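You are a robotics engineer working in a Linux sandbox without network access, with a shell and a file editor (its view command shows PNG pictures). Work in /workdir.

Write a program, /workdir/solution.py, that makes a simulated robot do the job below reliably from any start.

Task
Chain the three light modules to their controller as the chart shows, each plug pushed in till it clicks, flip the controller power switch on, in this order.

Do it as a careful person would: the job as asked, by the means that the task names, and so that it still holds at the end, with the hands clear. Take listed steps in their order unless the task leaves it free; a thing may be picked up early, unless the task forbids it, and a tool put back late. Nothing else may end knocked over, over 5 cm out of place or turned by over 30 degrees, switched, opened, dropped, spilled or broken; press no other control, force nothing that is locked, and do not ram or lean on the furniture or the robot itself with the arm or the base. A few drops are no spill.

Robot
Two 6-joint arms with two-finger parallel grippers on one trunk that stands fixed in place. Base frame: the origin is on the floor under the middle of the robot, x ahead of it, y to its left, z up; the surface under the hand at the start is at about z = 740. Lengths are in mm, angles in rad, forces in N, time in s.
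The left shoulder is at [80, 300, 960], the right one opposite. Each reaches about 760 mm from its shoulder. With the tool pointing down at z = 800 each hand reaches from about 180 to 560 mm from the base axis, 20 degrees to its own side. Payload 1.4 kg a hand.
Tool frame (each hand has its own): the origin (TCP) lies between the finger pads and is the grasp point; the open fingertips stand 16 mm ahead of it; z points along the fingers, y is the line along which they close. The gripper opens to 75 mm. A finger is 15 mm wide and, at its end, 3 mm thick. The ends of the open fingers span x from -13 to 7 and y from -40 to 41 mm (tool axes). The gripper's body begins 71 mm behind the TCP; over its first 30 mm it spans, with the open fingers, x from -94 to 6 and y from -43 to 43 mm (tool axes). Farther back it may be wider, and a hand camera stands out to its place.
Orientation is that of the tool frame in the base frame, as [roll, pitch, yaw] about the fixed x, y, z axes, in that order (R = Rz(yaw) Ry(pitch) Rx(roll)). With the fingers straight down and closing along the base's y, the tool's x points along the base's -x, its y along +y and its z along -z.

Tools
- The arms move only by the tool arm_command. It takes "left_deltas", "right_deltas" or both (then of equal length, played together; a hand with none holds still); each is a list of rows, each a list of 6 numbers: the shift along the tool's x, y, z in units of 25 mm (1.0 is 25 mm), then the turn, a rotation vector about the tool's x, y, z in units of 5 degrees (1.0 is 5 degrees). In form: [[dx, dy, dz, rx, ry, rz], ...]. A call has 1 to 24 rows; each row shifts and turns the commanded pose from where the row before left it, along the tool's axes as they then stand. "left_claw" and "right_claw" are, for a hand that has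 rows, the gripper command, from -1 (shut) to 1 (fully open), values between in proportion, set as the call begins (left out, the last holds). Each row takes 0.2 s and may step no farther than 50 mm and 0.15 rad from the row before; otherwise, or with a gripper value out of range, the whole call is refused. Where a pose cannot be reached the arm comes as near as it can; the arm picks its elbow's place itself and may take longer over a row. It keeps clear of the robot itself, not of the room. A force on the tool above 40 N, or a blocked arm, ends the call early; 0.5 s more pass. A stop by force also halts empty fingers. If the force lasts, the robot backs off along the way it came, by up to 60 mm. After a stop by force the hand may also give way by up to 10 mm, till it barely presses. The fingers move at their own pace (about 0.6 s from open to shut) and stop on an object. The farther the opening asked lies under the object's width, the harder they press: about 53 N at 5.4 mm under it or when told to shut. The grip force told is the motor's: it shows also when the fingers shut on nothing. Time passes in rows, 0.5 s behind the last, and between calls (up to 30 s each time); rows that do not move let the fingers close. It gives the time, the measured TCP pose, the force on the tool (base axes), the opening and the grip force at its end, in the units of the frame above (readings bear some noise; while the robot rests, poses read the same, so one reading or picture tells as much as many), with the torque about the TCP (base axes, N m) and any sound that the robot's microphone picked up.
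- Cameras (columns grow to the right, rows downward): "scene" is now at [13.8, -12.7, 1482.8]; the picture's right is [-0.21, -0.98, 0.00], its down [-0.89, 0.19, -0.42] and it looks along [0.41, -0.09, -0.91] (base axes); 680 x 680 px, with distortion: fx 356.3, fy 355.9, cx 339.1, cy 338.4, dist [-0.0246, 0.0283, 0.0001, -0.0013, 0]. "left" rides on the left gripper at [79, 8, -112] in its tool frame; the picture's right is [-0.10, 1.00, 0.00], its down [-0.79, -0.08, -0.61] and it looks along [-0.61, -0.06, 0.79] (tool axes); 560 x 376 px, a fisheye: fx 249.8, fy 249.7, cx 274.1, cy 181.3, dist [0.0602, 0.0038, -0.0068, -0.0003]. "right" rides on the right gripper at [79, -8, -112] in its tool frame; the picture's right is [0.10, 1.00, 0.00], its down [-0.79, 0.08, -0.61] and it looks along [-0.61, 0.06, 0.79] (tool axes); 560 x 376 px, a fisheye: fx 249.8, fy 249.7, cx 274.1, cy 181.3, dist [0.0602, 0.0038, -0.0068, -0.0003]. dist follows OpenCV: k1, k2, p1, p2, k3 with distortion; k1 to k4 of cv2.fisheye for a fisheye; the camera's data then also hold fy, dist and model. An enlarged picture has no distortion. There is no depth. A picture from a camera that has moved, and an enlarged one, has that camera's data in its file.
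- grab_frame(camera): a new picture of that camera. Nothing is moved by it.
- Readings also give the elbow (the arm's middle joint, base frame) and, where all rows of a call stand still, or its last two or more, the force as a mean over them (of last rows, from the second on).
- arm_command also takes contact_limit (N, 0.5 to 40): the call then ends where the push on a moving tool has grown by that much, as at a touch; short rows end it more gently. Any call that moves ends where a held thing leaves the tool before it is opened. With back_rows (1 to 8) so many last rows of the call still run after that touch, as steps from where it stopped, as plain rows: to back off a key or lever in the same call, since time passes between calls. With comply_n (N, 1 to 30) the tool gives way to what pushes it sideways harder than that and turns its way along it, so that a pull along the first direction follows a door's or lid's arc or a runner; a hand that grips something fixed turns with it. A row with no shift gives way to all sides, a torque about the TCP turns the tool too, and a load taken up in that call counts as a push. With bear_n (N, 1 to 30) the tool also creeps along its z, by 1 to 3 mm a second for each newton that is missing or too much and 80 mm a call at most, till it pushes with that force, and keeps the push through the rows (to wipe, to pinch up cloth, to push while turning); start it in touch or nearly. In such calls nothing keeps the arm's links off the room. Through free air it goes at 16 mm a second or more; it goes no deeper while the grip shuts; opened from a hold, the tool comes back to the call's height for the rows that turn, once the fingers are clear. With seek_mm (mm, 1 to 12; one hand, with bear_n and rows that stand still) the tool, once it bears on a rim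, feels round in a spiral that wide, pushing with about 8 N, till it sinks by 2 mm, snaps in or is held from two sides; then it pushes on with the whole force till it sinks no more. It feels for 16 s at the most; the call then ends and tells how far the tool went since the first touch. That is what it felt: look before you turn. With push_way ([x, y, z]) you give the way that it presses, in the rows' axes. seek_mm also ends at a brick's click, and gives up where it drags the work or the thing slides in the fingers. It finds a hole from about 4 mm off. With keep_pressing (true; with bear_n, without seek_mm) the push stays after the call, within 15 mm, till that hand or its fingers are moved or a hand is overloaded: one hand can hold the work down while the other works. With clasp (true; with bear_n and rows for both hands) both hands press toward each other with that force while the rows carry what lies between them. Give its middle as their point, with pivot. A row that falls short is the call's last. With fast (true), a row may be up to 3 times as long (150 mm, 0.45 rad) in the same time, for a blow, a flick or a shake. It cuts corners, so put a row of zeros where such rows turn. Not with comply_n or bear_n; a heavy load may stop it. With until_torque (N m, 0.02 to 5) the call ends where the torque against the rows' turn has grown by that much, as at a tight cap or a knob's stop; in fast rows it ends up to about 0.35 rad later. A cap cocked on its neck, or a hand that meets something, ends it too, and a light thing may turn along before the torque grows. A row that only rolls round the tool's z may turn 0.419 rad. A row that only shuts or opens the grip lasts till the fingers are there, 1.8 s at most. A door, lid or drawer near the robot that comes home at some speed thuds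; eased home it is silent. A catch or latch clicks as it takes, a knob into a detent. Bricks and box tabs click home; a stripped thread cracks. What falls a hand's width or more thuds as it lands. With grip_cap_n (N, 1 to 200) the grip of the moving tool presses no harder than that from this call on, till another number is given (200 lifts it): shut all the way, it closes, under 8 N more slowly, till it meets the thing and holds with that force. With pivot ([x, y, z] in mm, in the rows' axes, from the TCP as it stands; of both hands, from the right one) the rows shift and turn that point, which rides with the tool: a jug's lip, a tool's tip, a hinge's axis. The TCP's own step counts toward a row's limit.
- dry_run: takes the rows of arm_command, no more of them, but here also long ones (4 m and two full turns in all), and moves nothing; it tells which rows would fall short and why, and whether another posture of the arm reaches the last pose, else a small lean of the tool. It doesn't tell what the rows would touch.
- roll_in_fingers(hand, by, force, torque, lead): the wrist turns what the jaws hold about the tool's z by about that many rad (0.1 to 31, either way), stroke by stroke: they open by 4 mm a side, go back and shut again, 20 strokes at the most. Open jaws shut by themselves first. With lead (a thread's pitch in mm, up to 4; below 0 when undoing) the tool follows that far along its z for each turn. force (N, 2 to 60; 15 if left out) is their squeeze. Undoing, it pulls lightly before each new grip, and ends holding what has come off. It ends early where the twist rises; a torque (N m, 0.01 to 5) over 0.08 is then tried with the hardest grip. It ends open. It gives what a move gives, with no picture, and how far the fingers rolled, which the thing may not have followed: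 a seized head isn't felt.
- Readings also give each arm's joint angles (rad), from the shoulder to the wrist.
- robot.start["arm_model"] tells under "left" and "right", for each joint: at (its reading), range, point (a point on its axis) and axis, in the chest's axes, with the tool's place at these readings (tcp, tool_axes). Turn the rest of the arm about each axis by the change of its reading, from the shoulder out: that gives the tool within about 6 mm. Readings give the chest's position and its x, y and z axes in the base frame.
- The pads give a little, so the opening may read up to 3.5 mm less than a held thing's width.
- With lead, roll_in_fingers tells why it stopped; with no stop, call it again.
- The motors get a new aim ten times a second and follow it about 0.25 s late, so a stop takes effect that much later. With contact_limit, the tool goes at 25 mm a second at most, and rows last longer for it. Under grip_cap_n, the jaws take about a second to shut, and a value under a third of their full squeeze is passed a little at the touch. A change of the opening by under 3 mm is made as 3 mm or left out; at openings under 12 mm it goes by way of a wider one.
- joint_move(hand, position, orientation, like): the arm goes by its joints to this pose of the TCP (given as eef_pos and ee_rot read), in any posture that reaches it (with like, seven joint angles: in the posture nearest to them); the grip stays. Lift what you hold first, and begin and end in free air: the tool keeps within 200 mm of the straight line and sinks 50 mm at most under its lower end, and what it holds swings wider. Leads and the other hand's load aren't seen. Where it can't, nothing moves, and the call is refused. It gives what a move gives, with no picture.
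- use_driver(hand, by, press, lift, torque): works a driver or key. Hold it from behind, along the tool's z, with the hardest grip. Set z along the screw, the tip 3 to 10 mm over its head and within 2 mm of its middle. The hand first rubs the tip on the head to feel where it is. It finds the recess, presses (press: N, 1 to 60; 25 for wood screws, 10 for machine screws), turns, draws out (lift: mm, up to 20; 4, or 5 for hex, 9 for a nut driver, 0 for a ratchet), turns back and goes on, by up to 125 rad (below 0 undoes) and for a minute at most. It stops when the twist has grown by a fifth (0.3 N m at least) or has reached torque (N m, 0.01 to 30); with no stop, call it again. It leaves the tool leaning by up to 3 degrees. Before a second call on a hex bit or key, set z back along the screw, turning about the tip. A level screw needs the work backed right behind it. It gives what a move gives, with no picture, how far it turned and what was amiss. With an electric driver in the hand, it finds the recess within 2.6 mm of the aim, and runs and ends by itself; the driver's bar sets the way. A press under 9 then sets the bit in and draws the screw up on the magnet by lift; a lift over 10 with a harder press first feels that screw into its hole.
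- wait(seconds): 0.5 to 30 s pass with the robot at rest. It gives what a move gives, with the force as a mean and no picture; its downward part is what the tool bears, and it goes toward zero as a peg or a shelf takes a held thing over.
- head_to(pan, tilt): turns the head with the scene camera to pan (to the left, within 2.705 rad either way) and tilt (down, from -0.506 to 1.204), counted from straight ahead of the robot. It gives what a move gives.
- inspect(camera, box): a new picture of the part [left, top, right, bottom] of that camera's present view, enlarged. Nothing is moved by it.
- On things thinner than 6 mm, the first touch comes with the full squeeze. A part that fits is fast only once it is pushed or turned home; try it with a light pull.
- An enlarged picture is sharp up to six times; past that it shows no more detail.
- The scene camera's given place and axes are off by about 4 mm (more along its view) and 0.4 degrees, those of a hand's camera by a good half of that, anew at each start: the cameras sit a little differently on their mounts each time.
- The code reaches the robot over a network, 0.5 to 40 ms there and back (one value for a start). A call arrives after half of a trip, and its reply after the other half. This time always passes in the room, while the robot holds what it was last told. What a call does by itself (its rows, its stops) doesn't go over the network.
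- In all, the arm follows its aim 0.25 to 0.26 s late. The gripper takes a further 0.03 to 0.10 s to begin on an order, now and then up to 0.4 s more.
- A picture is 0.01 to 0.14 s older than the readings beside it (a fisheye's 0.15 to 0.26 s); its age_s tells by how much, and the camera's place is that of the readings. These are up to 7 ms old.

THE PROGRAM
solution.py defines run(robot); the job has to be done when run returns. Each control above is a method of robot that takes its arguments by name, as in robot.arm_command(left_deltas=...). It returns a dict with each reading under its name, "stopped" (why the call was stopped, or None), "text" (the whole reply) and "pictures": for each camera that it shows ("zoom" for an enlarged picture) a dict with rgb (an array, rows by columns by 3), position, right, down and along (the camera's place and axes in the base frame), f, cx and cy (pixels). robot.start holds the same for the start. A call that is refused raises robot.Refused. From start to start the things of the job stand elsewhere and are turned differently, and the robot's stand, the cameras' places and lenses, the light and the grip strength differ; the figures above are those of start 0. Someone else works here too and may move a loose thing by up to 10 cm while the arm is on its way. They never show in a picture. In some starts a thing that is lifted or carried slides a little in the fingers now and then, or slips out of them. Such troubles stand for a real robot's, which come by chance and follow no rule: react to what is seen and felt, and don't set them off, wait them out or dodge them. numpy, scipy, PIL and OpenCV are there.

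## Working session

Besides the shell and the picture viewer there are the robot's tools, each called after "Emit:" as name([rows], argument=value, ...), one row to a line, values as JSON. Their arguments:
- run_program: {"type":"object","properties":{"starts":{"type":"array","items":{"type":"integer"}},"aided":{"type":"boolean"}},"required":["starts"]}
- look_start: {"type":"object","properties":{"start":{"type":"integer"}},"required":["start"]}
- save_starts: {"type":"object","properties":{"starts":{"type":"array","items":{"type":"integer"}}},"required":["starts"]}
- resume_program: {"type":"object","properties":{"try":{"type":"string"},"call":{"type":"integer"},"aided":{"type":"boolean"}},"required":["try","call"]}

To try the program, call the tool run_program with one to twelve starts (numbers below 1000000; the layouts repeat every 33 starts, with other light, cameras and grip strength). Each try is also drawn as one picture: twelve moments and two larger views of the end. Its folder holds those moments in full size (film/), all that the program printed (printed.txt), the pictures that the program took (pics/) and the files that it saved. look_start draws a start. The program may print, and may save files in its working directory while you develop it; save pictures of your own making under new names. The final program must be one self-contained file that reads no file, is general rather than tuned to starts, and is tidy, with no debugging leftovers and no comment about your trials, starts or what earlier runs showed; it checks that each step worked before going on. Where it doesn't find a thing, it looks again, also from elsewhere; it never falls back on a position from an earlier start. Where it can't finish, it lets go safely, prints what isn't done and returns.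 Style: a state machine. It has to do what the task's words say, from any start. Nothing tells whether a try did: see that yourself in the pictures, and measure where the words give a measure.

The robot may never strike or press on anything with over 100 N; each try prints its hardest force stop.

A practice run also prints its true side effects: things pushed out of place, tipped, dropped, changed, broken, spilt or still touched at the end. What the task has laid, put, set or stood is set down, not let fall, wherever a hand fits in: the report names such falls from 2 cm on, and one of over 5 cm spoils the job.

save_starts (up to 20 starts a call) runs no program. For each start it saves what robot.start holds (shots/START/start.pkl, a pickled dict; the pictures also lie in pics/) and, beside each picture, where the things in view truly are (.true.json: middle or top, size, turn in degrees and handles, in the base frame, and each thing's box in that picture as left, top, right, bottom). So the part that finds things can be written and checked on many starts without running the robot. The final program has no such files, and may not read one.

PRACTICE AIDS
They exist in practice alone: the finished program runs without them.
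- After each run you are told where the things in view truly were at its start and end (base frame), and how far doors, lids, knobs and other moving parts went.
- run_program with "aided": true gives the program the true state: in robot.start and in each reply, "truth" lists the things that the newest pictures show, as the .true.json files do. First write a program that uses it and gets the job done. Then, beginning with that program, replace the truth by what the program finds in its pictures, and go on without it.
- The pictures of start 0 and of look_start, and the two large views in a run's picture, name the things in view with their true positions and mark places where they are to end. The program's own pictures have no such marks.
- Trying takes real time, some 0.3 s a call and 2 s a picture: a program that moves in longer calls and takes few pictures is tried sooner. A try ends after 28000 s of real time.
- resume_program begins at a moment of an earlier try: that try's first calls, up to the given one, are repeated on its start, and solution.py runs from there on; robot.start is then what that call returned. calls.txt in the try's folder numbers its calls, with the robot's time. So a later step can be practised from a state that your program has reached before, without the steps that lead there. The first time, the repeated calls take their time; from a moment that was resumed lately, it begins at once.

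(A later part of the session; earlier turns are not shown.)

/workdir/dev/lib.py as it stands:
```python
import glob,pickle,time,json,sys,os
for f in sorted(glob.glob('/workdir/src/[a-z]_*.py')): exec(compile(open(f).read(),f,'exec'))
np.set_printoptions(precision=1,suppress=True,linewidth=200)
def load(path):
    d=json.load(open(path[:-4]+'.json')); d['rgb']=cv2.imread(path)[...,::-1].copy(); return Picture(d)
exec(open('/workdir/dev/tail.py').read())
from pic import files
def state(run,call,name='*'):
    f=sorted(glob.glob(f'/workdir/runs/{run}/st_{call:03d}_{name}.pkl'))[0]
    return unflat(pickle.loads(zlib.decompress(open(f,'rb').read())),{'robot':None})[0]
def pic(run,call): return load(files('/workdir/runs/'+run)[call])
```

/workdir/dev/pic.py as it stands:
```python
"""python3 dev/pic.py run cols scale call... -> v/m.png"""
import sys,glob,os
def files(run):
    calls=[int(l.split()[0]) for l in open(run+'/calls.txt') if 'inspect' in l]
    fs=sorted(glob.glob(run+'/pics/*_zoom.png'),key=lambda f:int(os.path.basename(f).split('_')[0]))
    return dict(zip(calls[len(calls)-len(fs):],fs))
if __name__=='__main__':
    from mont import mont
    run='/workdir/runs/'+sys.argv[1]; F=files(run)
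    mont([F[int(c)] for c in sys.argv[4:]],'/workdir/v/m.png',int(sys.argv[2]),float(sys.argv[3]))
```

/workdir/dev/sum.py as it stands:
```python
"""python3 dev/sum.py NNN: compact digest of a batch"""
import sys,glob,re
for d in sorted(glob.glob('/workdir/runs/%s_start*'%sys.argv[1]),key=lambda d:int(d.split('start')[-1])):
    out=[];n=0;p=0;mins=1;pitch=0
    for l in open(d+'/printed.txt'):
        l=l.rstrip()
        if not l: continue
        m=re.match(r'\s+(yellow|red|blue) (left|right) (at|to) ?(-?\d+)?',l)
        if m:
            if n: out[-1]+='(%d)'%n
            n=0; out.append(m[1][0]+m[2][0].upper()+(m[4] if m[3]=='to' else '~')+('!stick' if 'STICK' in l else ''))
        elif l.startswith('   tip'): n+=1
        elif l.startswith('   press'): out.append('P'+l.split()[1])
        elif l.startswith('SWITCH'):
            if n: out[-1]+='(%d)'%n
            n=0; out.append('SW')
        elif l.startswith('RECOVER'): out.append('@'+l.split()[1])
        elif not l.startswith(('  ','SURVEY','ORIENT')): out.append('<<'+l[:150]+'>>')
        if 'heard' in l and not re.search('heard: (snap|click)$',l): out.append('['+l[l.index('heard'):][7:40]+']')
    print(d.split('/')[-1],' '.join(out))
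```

Emit:
run_program(starts=[0,13,2,26,4,8], aided=true)

```text
start 0: the program ran to its end; ended at 449 s after 341 calls; force stops 1, the hardest at 40 N; side effects: none; picture: runs/026_start0/film.png
truly, at the start (base frame, mm): yellow patch lead middle [371.0, -136.0, 743.0]; yellow plug middle [326.0, -40.0, 747.0], turned -3.0 degrees; yellow plug middle [426.0, -45.0, 747.0], turned -3.0 degrees; blue patch lead middle [409.0, -346.0, 743.0]; blue plug middle [426.0, -451.0, 747.0], turned 161.0 degrees; blue plug middle [331.0, -418.0, 747.0], turned 161.0 degrees; red patch lead middle [336.0, 43.0, 743.0]; red plug middle [335.0, 149.0, 747.0], turned -27.0 degrees; red plug middle [423.0, 103.0, 747.0], turned -27.0 degrees; controller power switch middle [555.0, 220.0, 819.0], turned to -7.0 degrees (shut -7.0, open 7.0); wiring chart middle [758.0, -177.0, 873.0], turned -87.0 degrees
truly, at the end (base frame, mm): yellow patch lead middle [401.0, 102.0, 760.0]; yellow plug middle [492.0, 160.0, 775.0], turned -90.0 degrees; yellow plug middle [492.0, 45.0, 776.0], turned -90.0 degrees; blue patch lead middle [401.0, -100.0, 760.0]; blue plug middle [492.0, -45.0, 776.0], turned -90.0 degrees; blue plug middle [492.0, -155.0, 775.0], turned -90.0 degrees; red patch lead middle [400.0, -299.0, 760.0]; red plug middle [492.0, -245.0, 775.0], turned -90.0 degrees; red plug middle [492.0, -355.0, 776.0], turned -90.0 degrees; controller power switch middle [555.0, 220.0, 819.0], turned to 7.0 degrees (shut -7.0, open 7.0)
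truly, parts that move: controller power switch turns from -7 (shut) to 7 (open) degrees: -7 at the start, -7 to 7 on the way, 7 at the end

start 13: the program ran to its end; ended at 474 s after 365 calls; force stops 0; side effects: none; picture: runs/026_start13/film.png
truly, at the start (base frame, mm): yellow patch lead middle [329.0, -143.0, 744.0]; yellow plug middle [353.0, -39.0, 747.0], turned -36.0 degrees; yellow plug middle [403.0, -87.0, 747.0], turned -21.0 degrees; blue patch lead middle [358.0, -229.0, 744.0]; blue plug middle [417.0, -321.0, 747.0], turned -175.0 degrees; blue plug middle [315.0, -322.0, 747.0], turned -173.0 degrees; red patch lead middle [413.0, 2.0, 749.0]; red plug middle [364.0, 47.0, 747.0], turned 16.0 degrees; red plug middle [460.0, 74.0, 747.0], turned 16.0 degrees; controller power switch middle [555.0, 170.0, 819.0], turned to -7.0 degrees (shut -7.0, open 7.0)
truly, at the end (base frame, mm): yellow patch lead middle [400.0, 52.0, 760.0]; yellow plug middle [492.0, 110.0, 776.0], turned -90.0 degrees; yellow plug middle [491.0, -5.0, 775.0], turned -90.0 degrees; blue patch lead middle [401.0, -150.0, 760.0]; blue plug middle [492.0, -95.0, 776.0], turned -90.0 degrees; blue plug middle [492.0, -205.0, 775.0], turned -90.0 degrees; red patch lead middle [436.0, -333.0, 774.0]; red plug middle [492.0, -295.0, 776.0], turned -89.0 degrees; red plug middle [491.0, -405.0, 775.0], turned -90.0 degrees; controller power switch middle [555.0, 170.0, 819.0], turned to 7.0 degrees (shut -7.0, open 7.0)
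truly, parts that move: controller power switch turns from -7 (shut) to 7 (open) degrees: -7 at the start, -7 to 7 on the way, 7 at the end

start 2: the program ran to its end; ended at 379 s after 289 calls; force stops 0; side effects: wj blue lead a on the floor; wj blue lead b on the floor; picture: runs/026_start2/film.png
truly, at the start (base frame, mm): yellow patch lead middle [373.0, -218.0, 743.0]; yellow plug middle [346.0, -113.0, 747.0], turned -13.0 degrees; yellow plug middle [445.0, -140.0, 747.0], turned -14.0 degrees; blue patch lead middle [404.0, -253.0, 746.0]; blue plug middle [454.0, -352.0, 747.0], turned 179.0 degrees; blue plug middle [336.0, -339.0, 747.0], turned 170.0 degrees; red patch lead middle [394.0, 57.0, 743.0]; red plug middle [339.0, 148.0, 747.0], turned 3.0 degrees; red plug middle [439.0, 153.0, 747.0], turned 3.0 degrees; controller power switch middle [555.0, 170.0, 819.0], turned to -7.0 degrees (shut -7.0, open 7.0); wiring chart middle [788.0, -101.0, 873.0], turned -95.0 degrees
truly, at the end (base frame, mm): yellow patch lead middle [400.0, 53.0, 761.0]; yellow plug middle [491.0, 110.0, 775.0], turned -89.0 degrees; yellow plug middle [492.0, -5.0, 776.0], turned -90.0 degrees; blue patch lead middle [280.0, -66.0, 94.0]; blue plug middle [247.0, -161.0, 18.0], turned 132.0 degrees; red patch lead middle [401.0, -350.0, 761.0]; red plug middle [492.0, -295.0, 776.0], turned -90.0 degrees; red plug middle [492.0, -405.0, 776.0], turned -90.0 degrees; controller power switch middle [555.0, 170.0, 819.0], turned to -7.0 degrees (shut -7.0, open 7.0)
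truly, parts that move: controller power switch turns from -7 (shut) to 7 (open) degrees: -7 at the start, -7 to -7 on the way, -7 at the end

start 26: the program ran to its end; ended at 502 s after 371 calls; force stops 2, the hardest at 40 N; side effects: none; picture: runs/026_start26/film.png
truly, at the start (base frame, mm): yellow patch lead middle [365.0, -67.0, 743.0]; yellow plug middle [343.0, 37.0, 747.0], turned -16.0 degrees; yellow plug middle [439.0, 9.0, 747.0], turned -16.0 degrees; blue patch lead middle [419.0, -283.0, 743.0]; blue plug middle [449.0, -385.0, 747.0], turned 168.0 degrees; blue plug middle [351.0, -364.0, 747.0], turned 168.0 degrees; red patch lead middle [410.0, 59.0, 743.0]; red plug middle [370.0, 149.0, 747.0], turned 0.0 degrees; red plug middle [470.0, 149.0, 747.0], turned 0.0 degrees; controller power switch middle [555.0, 220.0, 819.0], turned to -7.0 degrees (shut -7.0, open 7.0); wiring chart middle [775.0, -56.0, 873.0], turned -102.0 degrees
truly, at the end (base frame, mm): yellow patch lead middle [402.0, 102.0, 758.0]; yellow plug middle [492.0, 160.0, 776.0], turned -90.0 degrees; yellow plug middle [492.0, 45.0, 775.0], turned -90.0 degrees; blue patch lead middle [401.0, -100.0, 761.0]; blue plug middle [492.0, -45.0, 776.0], turned -90.0 degrees; blue plug middle [492.0, -155.0, 776.0], turned -90.0 degrees; red patch lead middle [402.0, -292.0, 761.0]; red plug middle [492.0, -245.0, 775.0], turned -90.0 degrees; red plug middle [492.0, -355.0, 776.0], turned -90.0 degrees; controller power switch middle [555.0, 220.0, 819.0], turned to 7.0 degrees (shut -7.0, open 7.0)
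truly, parts that move: controller power switch turns from -7 (shut) to 7 (open) degrees: -7 at the start, -7 to 7 on the way, 7 at the end

start 4: the program ran to its end; ended at 332 s after 288 calls; force stops 0; side effects: none; picture: runs/026_start4/film.png
truly, at the start (base frame, mm): yellow patch lead middle [413.0, -222.0, 743.0]; yellow plug middle [340.0, -145.0, 747.0], turned 14.0 degrees; yellow plug middle [437.0, -119.0, 747.0], turned 16.0 degrees; blue patch lead middle [450.0, -324.0, 743.0]; blue plug middle [468.0, -428.0, 747.0], turned 162.0 degrees; blue plug middle [373.0, -398.0, 747.0], turned 162.0 degrees; red patch lead middle [430.0, 52.0, 743.0]; red plug middle [333.0, 96.0, 747.0], turned 37.0 degrees; red plug middle [413.0, 157.0, 747.0], turned 37.0 degrees; controller power switch middle [555.0, 120.0, 819.0], turned to -7.0 degrees (shut -7.0, open 7.0); wiring chart middle [818.0, -250.0, 873.0], turned -77.0 degrees
truly, at the end (base frame, mm): yellow patch lead middle [253.0, -88.0, 656.0]; yellow plug middle [262.0, -89.0, 495.0], turned 1.0 degrees; yellow plug middle [353.0, -76.0, 748.0], turned 5.0 degrees; blue patch lead middle [402.0, -197.0, 758.0]; blue plug middle [492.0, -145.0, 776.0], turned -90.0 degrees; blue plug middle [492.0, -255.0, 776.0], turned -90.0 degrees; red patch lead middle [401.0, -400.0, 758.0]; red plug middle [492.0, -345.0, 776.0], turned -90.0 degrees; red plug middle [492.0, -455.0, 776.0], turned -90.0 degrees; controller power switch middle [555.0, 120.0, 819.0], turned to -7.0 degrees (shut -7.0, open 7.0)
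truly, parts that move: controller power switch turns from -7 (shut) to 7 (open) degrees: -7 at the start, -7 to -7 on the way, -7 at the end

start 8: the program ran to its end; ended at 469 s after 364 calls; force stops 1, the hardest at 40 N; side effects: none; picture: runs/026_start8/film.png
truly, at the start (base frame, mm): yellow patch lead middle [447.0, -150.0, 743.0]; yellow plug middle [382.0, -66.0, 747.0], turned 10.0 degrees; yellow plug middle [480.0, -49.0, 747.0], turned 10.0 degrees; blue patch lead middle [413.0, -362.0, 743.0]; blue plug middle [484.0, -441.0, 747.0], turned -166.0 degrees; blue plug middle [387.0, -465.0, 747.0], turned -166.0 degrees; red patch lead middle [492.0, 109.0, 743.0]; red plug middle [420.0, 186.0, 747.0], turned 15.0 degrees; red plug middle [516.0, 213.0, 747.0], turned 15.0 degrees; controller power switch middle [605.0, 170.0, 819.0], turned to -7.0 degrees (shut -7.0, open 7.0)
truly, at the end (base frame, mm): yellow patch lead middle [451.0, 52.0, 761.0]; yellow plug middle [542.0, 110.0, 775.0], turned -90.0 degrees; yellow plug middle [542.0, -5.0, 776.0], turned -89.0 degrees; blue patch lead middle [451.0, -150.0, 760.0]; blue plug middle [542.0, -95.0, 776.0], turned -90.0 degrees; blue plug middle [542.0, -205.0, 776.0], turned -90.0 degrees; red patch lead middle [451.0, -353.0, 758.0]; red plug middle [542.0, -295.0, 775.0], turned -90.0 degrees; red plug middle [542.0, -405.0, 776.0], turned -90.0 degrees; controller power switch middle [605.0, 170.0, 819.0], turned to 7.0 degrees (shut -7.0, open 7.0)
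truly, parts that move: controller power switch turns from -7 (shut) to 7 (open) degrees: -7 at the start, -7 to 7 on the way, 7 at the end
```

```bash
cd /workdir; python3 dev/sum.py 026
```

```text
026_start0 yR~ bR~ bR-205(7) bR-315(10) rR~ rR-515(6) rR-405(6) yR~ yL-115(6) yL0(6) SW P10
026_start2 rR~ yR~ yR-115 <<pick: the plug is not where it was>> @54 yL-115 <<pick: the plug is not where it was>> @68 yR-115 <<pick: the plug is not where it was>> @82 yR-115(9) yL0 <<pick: the plug is not where it was>> @149 yL0(6) rR~ rR-515(6) rR-405 <<survey: no lead can be taken as they lie>> @289 <<Not done: 2 of the blue lead's plugs.>> <<Not done: the controller is not switched on.>>
026_start4 rR~ yR~ bR~ bR-205(10) bR-315(6) rR~ rR-405(8) rR-515 <<survey: no lead can be taken as they lie>> @256 <<survey: no lead can be taken as they lie>> @264 <<survey: no lead can be taken as they lie>> @272 <<survey: no lead can be taken as they lie>> @280 <<survey: no lead can be taken as they lie>> @288 <<Not done: 2 of the yellow lead's plugs.>> <<Not done: the controller is not switched on.>>
026_start8 yR~ bR~ bR-205(7) bR-315(6) rR~ rR-515(11) rR-405(6) yR~ yR-115(7) yL0(6) SW P10 P18
026_start13 rR~ yR~ yL0(9) yR-115(6) bR~ bR-205(11) bR-315(6) rR~ rR-405(8) rR-515(8) SW P10
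026_start26 yL~ bR~ bR-205(10) bR-315(6) rR~ rR-515(6) rR-405(7) yL~ <<carry: the cord slipped out of the fingers>> @248 yL~ yL0(6) yL-115(7) SW P10
```

```bash
cd /workdir; head -32 runs/026_start2/printed.txt | cut -c1-170; cat > dev/top.py <<'E'
"""python3 dev/top.py RUN i j k.. : survey top views (by index) -> v/m.png"""
import sys,cv2,numpy as np
ims=[]
for a in sys.argv[1:]:
    if '_' in a: im=cv2.imread(f'/workdir/runs/{a}/top.png'); continue
    i=int(a); ims.append(im[i*270:(i+1)*270])
cv2.imwrite('/workdir/v/m.png',np.vstack(ims))
E
python3 dev/top.py 026_start2 0 1 2 3
```

```text
ORIENT 0
SURVEY 8
   [('y', [[-161, -227, 76], [-62, -253, 76]]), ('b', [[-169, -447, -100], [-51, -459, -90]]), ('r', [[-66, 44, 92], [-167, 38, 92]])] []
   red right at [-113.2 -103. ] facing 91 hang 190 lean 12 bank 25 cost 7 -> [ -25. -720.] 0
   cord [-6. -5.] 1.0 down [0.6 2.4 1.5] | #17 op3.0  
   cord gap 1.8 | #19 op2.9  
   cord gap 1.5 | #24 op1.6  
SURVEY 28
   [('y', [[-161, -227, 76], [-61, -254, 76]]), ('b', [[-169, -447, -100], [-51, -459, -90]]), ('r', [[-80, -718, -28], [-69, -761, 6]])] []
   yellow right at [-133.7 -380. ] facing 92 hang 205 lean 12 bank 25 cost 91 -> [-43.  -57.5] 30
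   cord [-9. -2.] 0.94 down [1.3 0.9 8. ] | #37 op3.0  
   cord gap 1.7 | #39 op3.0  
   cord gap 1.6 | #43 op3.0  
SURVEY 47
   [('y', [[-100, -43, 20], [-70, -147, 24]]), ('b', []), ('r', [[-80, -718, -28], [-69, -761, 6]])] []
   yellow right to -115 
   plug [ -1.8 -21.1   0.6  -4.7   0.    3.7] [np.float64(0.03), np.float64(0.06), np.float64(0.04), np.float64(0.05)] | #54 op34.0  
pick: the plug is not where it was
RECOVER 54
ORIENT 56
SURVEY 62
   [('y', [[-99, -46, 18], [-69, -149, 24]]), ('b', []), ('r', [[-79, -718, -28], [-69, -761, 6]])] []
   yellow left to -115 
   plug [ -4.5 -23.6  -1.5  -3.3   0.1   2.2] [np.float64(0.04), np.float64(0.04), np.float64(0.02), np.float64(0.03)] | #68 op34.0  
pick: the plug is not where it was
RECOVER 68
ORIENT 70
SURVEY 76
   [('y', [[-100, -44, 18], [-70, -147, 24]]), ('b', []), ('r', [[-80, -718, -28], [-69, -761, 6]])] []
   yellow right to -115 
   plug [  0.3 -23.5   1.8  -4.2  -1.4  -0.5] [np.float64(0.09), np.float64(0.09), np.float64(0.1), np.float64(0.09)] | #82 op34.0  
pick: the plug is not where it was
```

View /workdir/v/m.png

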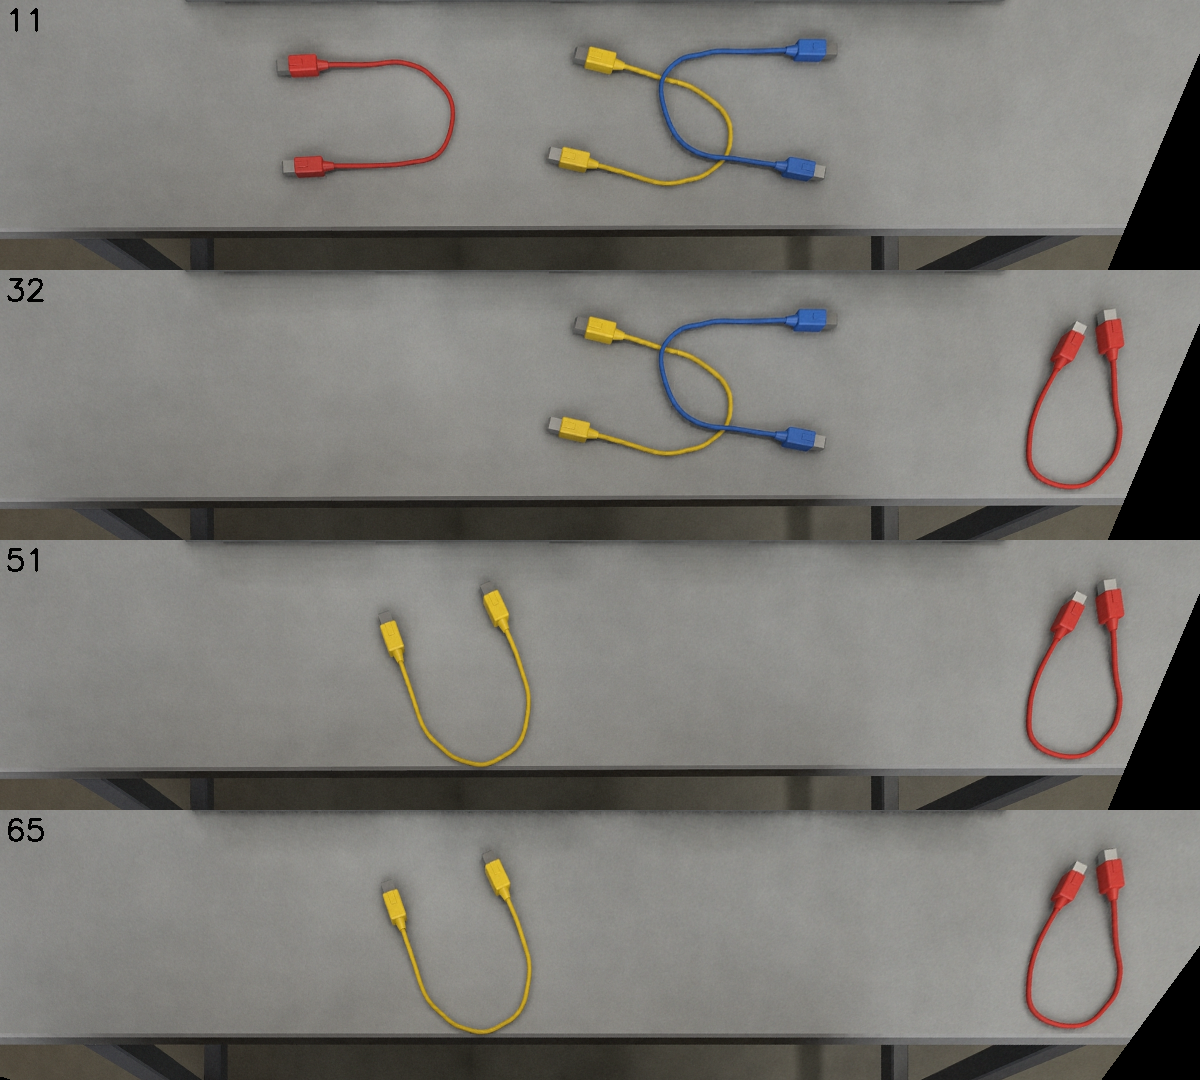

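```bash
cd /workdir/dev; python3 pic.py 026_start2 3 0.7 35 39 41 43 54 68
```

```text
(no output)
```

View /workdir/v/m.png

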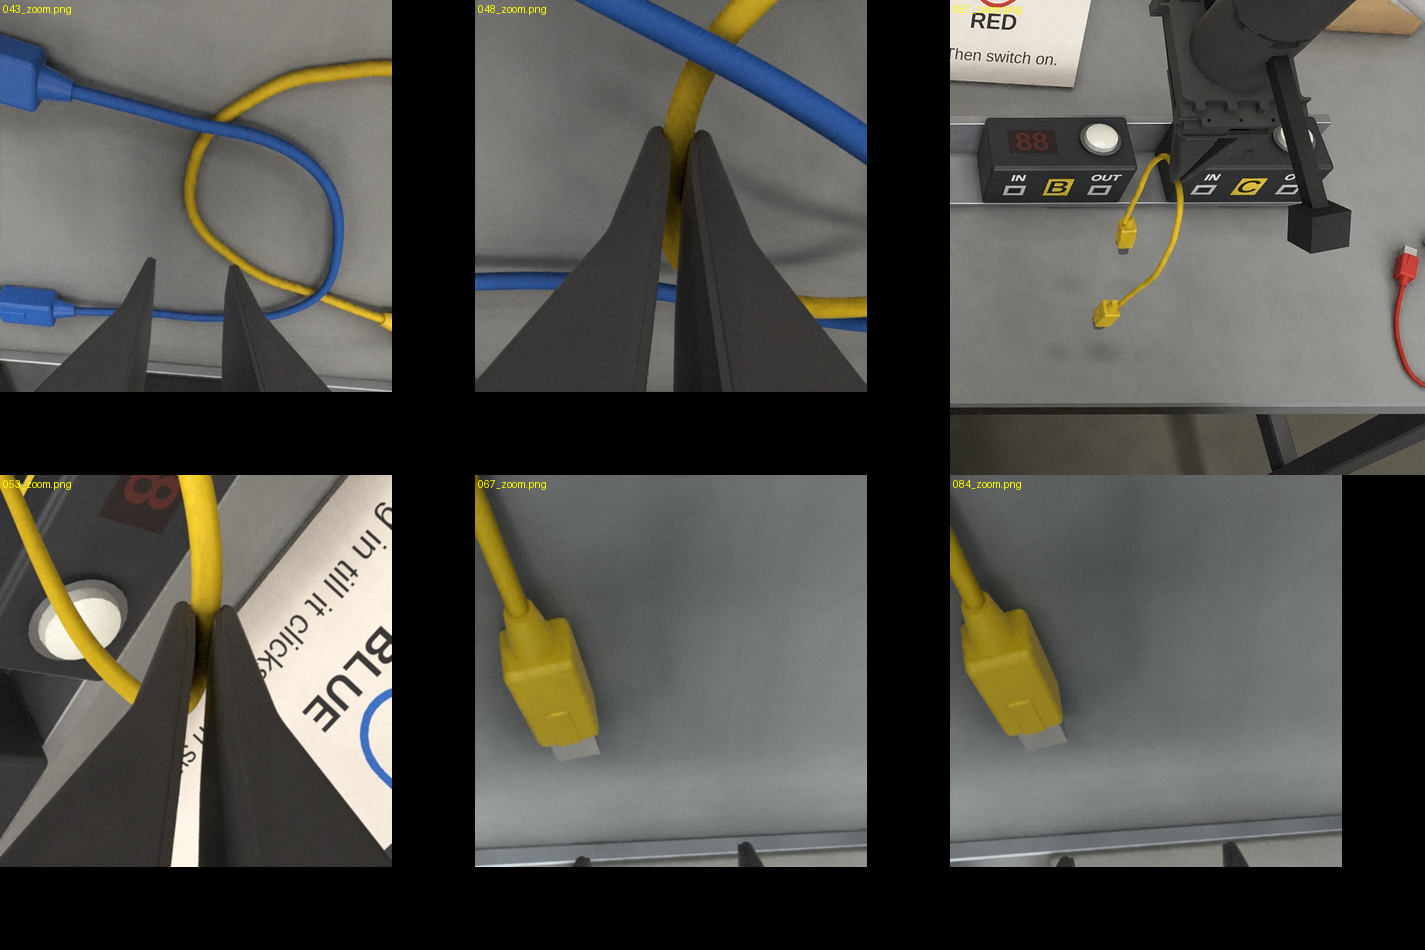

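```bash
cd /workdir; head -24 runs/026_start4/printed.txt | cut -c1-170 | grep -v "cord gap"; head -18 runs/026_start13/printed.txt | grep " at " ; python3 dev/top.py 026_start4 0 1 2 3 026_start13 1 2
```

```text
ORIENT 0
SURVEY 8
   [('y', [[-66, -183, 104], [-163, -209, 102]]), ('b', [[-131, -455, -108], [-35, -485, -108]]), ('r', [[-89, 94, 126], [-169, 33, 126]])] []
   red right at [-75.9 -61.5] facing 96 hang 220 lean 24 bank 0 cost 65 -> [ -25. -615.] 0
   cord [16.  6.] 1.0 down [-2.3  0.5 -4.9] | #17 op2.0  
SURVEY 28
   [('y', [[-66, -183, 104], [-163, -209, 102]]), ('b', [[-131, -455, -108], [-35, -485, -108]]), ('r', [[-143, -531, 32], [-74, -645, 18]])] []
   yellow right at [-121.6 -320.3] facing 49 hang 235 lean 12 bank 25 cost 120 -> [-43.  -57.5] 30
   cord [10.  0.] 0.92 down [-0.5 -0.7 -3.8] | #37 op2.9  
SURVEY 47
   [('y', [[-153, -135, 6]]), ('b', [[-131, -456, -108], [-35, -485, -108]]), ('r', [[-142, -531, 32], [-74, -645, 18]])] []
   blue right at [ -70.8 -336.1] facing -74 hang 220 lean 24 bank 25 cost 72 -> [ -25. -260.] 0
   cord [14.  5.] 1.0 down [-0.9  0.2 -2.9] | #56 op2.0  
SURVEY 66
   [('y', [[-153, -136, 6]]), ('b', [[-82, -244, -24], [-141, -343, -18]]), ('r', [[-142, -531, 32], [-74, -645, 18]])] []
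   blue right to -205 
   plug [-0.5  6.6  7.7 -0.5  5.6  0.3] [np.float64(0.96), np.float64(0.9), np.float64(0.48), np.float64(0.66)] | #76 op33.7  
   plug [-0.5  6.9  7.3 -0.4  0.6 -0.1] [np.float64(0.98), np.float64(0.92), np.float64(0.5), np.float64(0.62)] | #82 op33.7  
   red right at [ -76.4 -136.5] facing 106 hang 190 lean 24 bank 0 cost 20 -> [ -25. -685.] 0
   yellow right at [-210.1 -296.7] facing 46 hang 190 lean 0 bank 45 cost 38 -> [-25.  -57.5] 0
```

View /workdir/v/m.png

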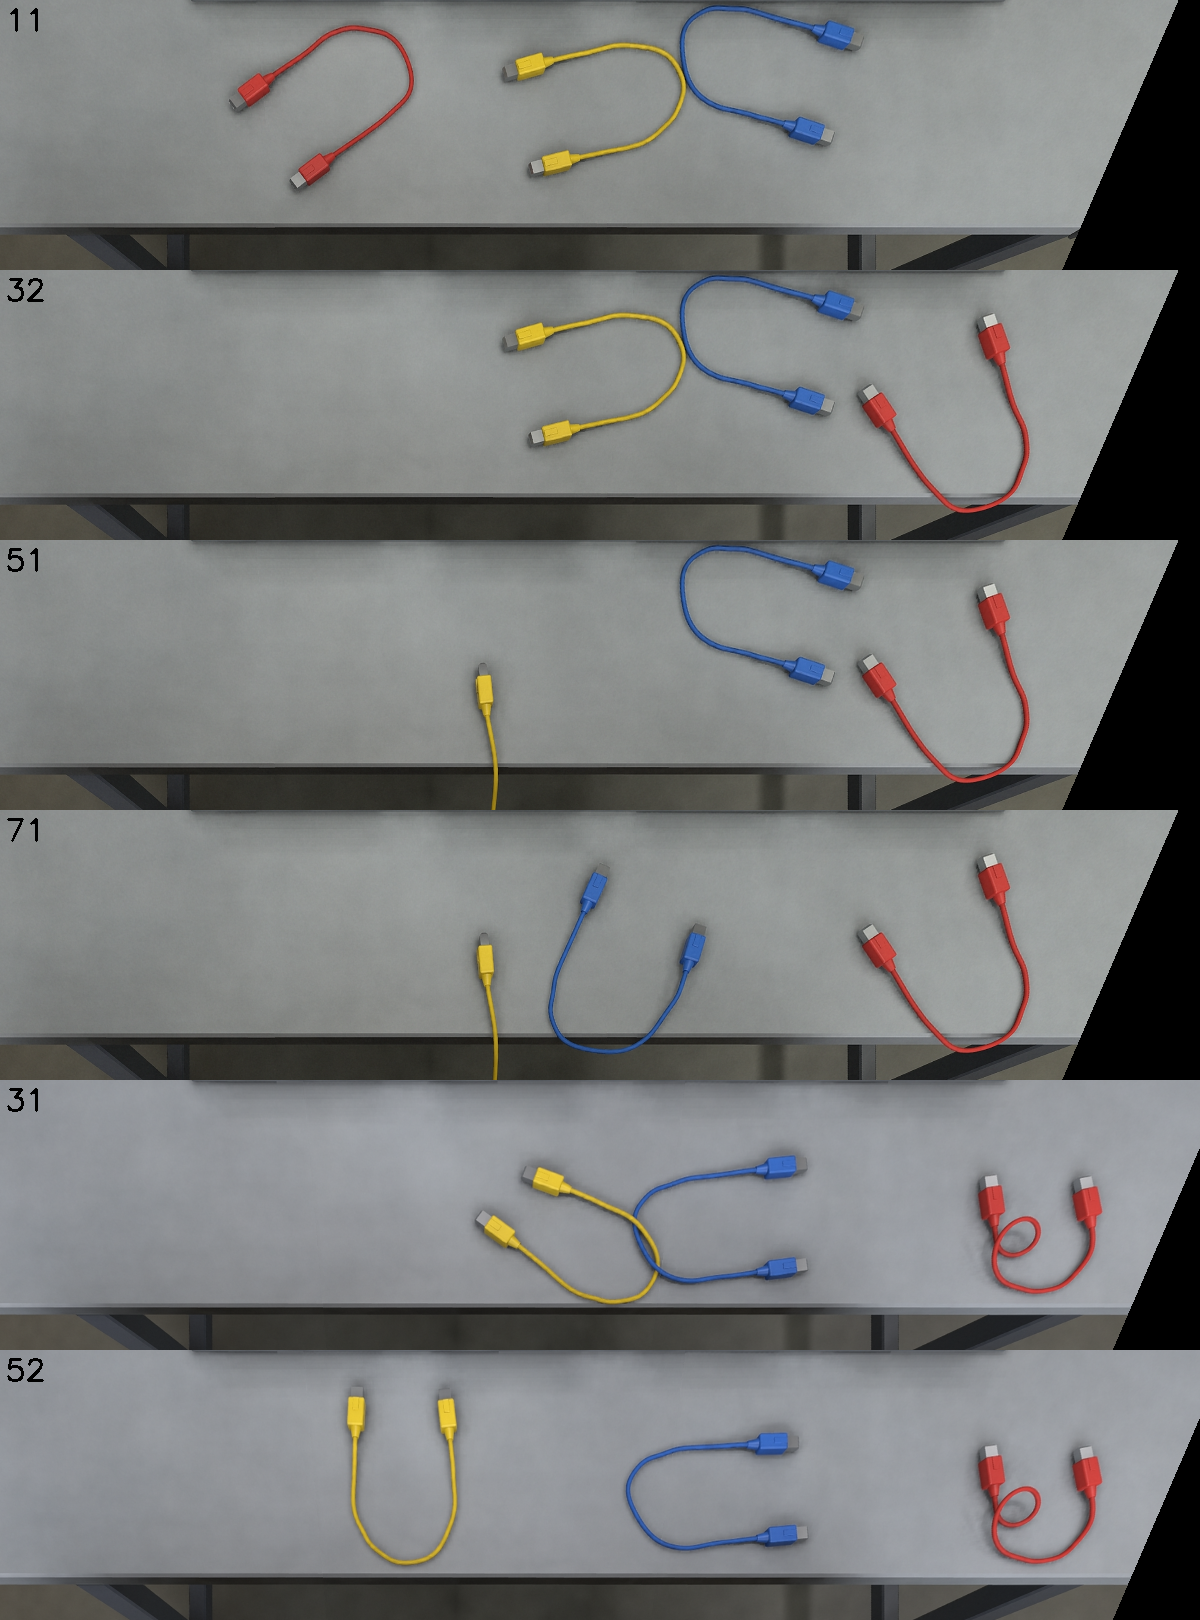

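```bash
cd /workdir; grep -B8 -A8 "^carry" runs/026_start26/printed.txt | cut -c1-150; cat dev/o5.py; ls shots | tr '\n' ' '; cd dev; python3 pic.py 026_start26 3 0.7 244 246 248
```

```text
   tip [ 7.4  0.6  0.   0.5 -0.3  0.2] 0.99 0.82 H [-9.   0.5 10.3  0.4  0. ] | #226 op15.2  
   tip [12.6  0.2  0.3  0.5 -1.5  0. ] 0.97 0.84 H [-8.9  0.6 10.6  0.4 -0. ] | #229 op15.2  heard: snap
SURVEY 232
   [('y', [[-72, 127, -4], [-73, 32, 2]])] [-205, -315, -405, -515]
   yellow left at [-218.    79.5] facing 0 hang 190 lean 12 bank 0 cost 7 -> [-25.  -57.5] 0
   cord [1. 2.] 0.91 down [-0.3 -0.8 -4.4] | #242 op10.8 stopped in row 1 (left hand): the force on the tool pas 
   cord gap 2.1 | #244 op11.2  
   cord gap inf | #248 op11.2  
carry: the cord slipped out of the fingers
RECOVER 248
ORIENT 252
SURVEY 259
   [('y', [[-72, 127, -2], [-76, 32, 2]])] [-205, -315, -405, -515]
   yellow left at [-220.   80.] facing -2 hang 190 lean 12 bank 0 cost 15 -> [-25.  -57.5] 0
   cord [2. 2.] 0.91 down [-0.6 -1.1 -4.1] | #268 op3.1  
   cord gap 1.5 | #270 op3.1  
   cord gap 1.4 | #274 op3.1  
exec(open('dev/lib.py').read())
class Rb: pass
rb=Rb(); rb.start=pickle.load(open('shots/14/start.pkl','rb'))
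H=[Hand(rb,s) for s in ('left','right')]
for d in sorted(glob.glob('runs/015_*')):
    P=[load(d+'/pics/00%d_zoom.png'%i) for i in (6,7,8)]; t0=time.time()
    rail=find_rail(P); cols=read_chart(load(d+'/pics/009_zoom.png')); L=[Link(c,s) for c,s in zip(cols,LINKS)]
    pl=Planner(H,rail@shift(z=BENCH_Z),L,P); c=pl.next_pick() or pl.next_carry()
    print(d,rail[:3,3],[[int(v) for v in pl.leads[l].points.mean(0)] for l in L],c and (c.link.colour,c.hand.side,c.hold.point,c.hold.hang,c.lean,c.bank,int(c.cost),c.spot.tips,c.spot.facing),round(time.time()-t0,1))
0 1 10 11 12 13 14 15 16 17 18 19 2 20 21 22 23 24 25 26 27 28 29 3 30 31 32 4 5 6 7 8 9 
```

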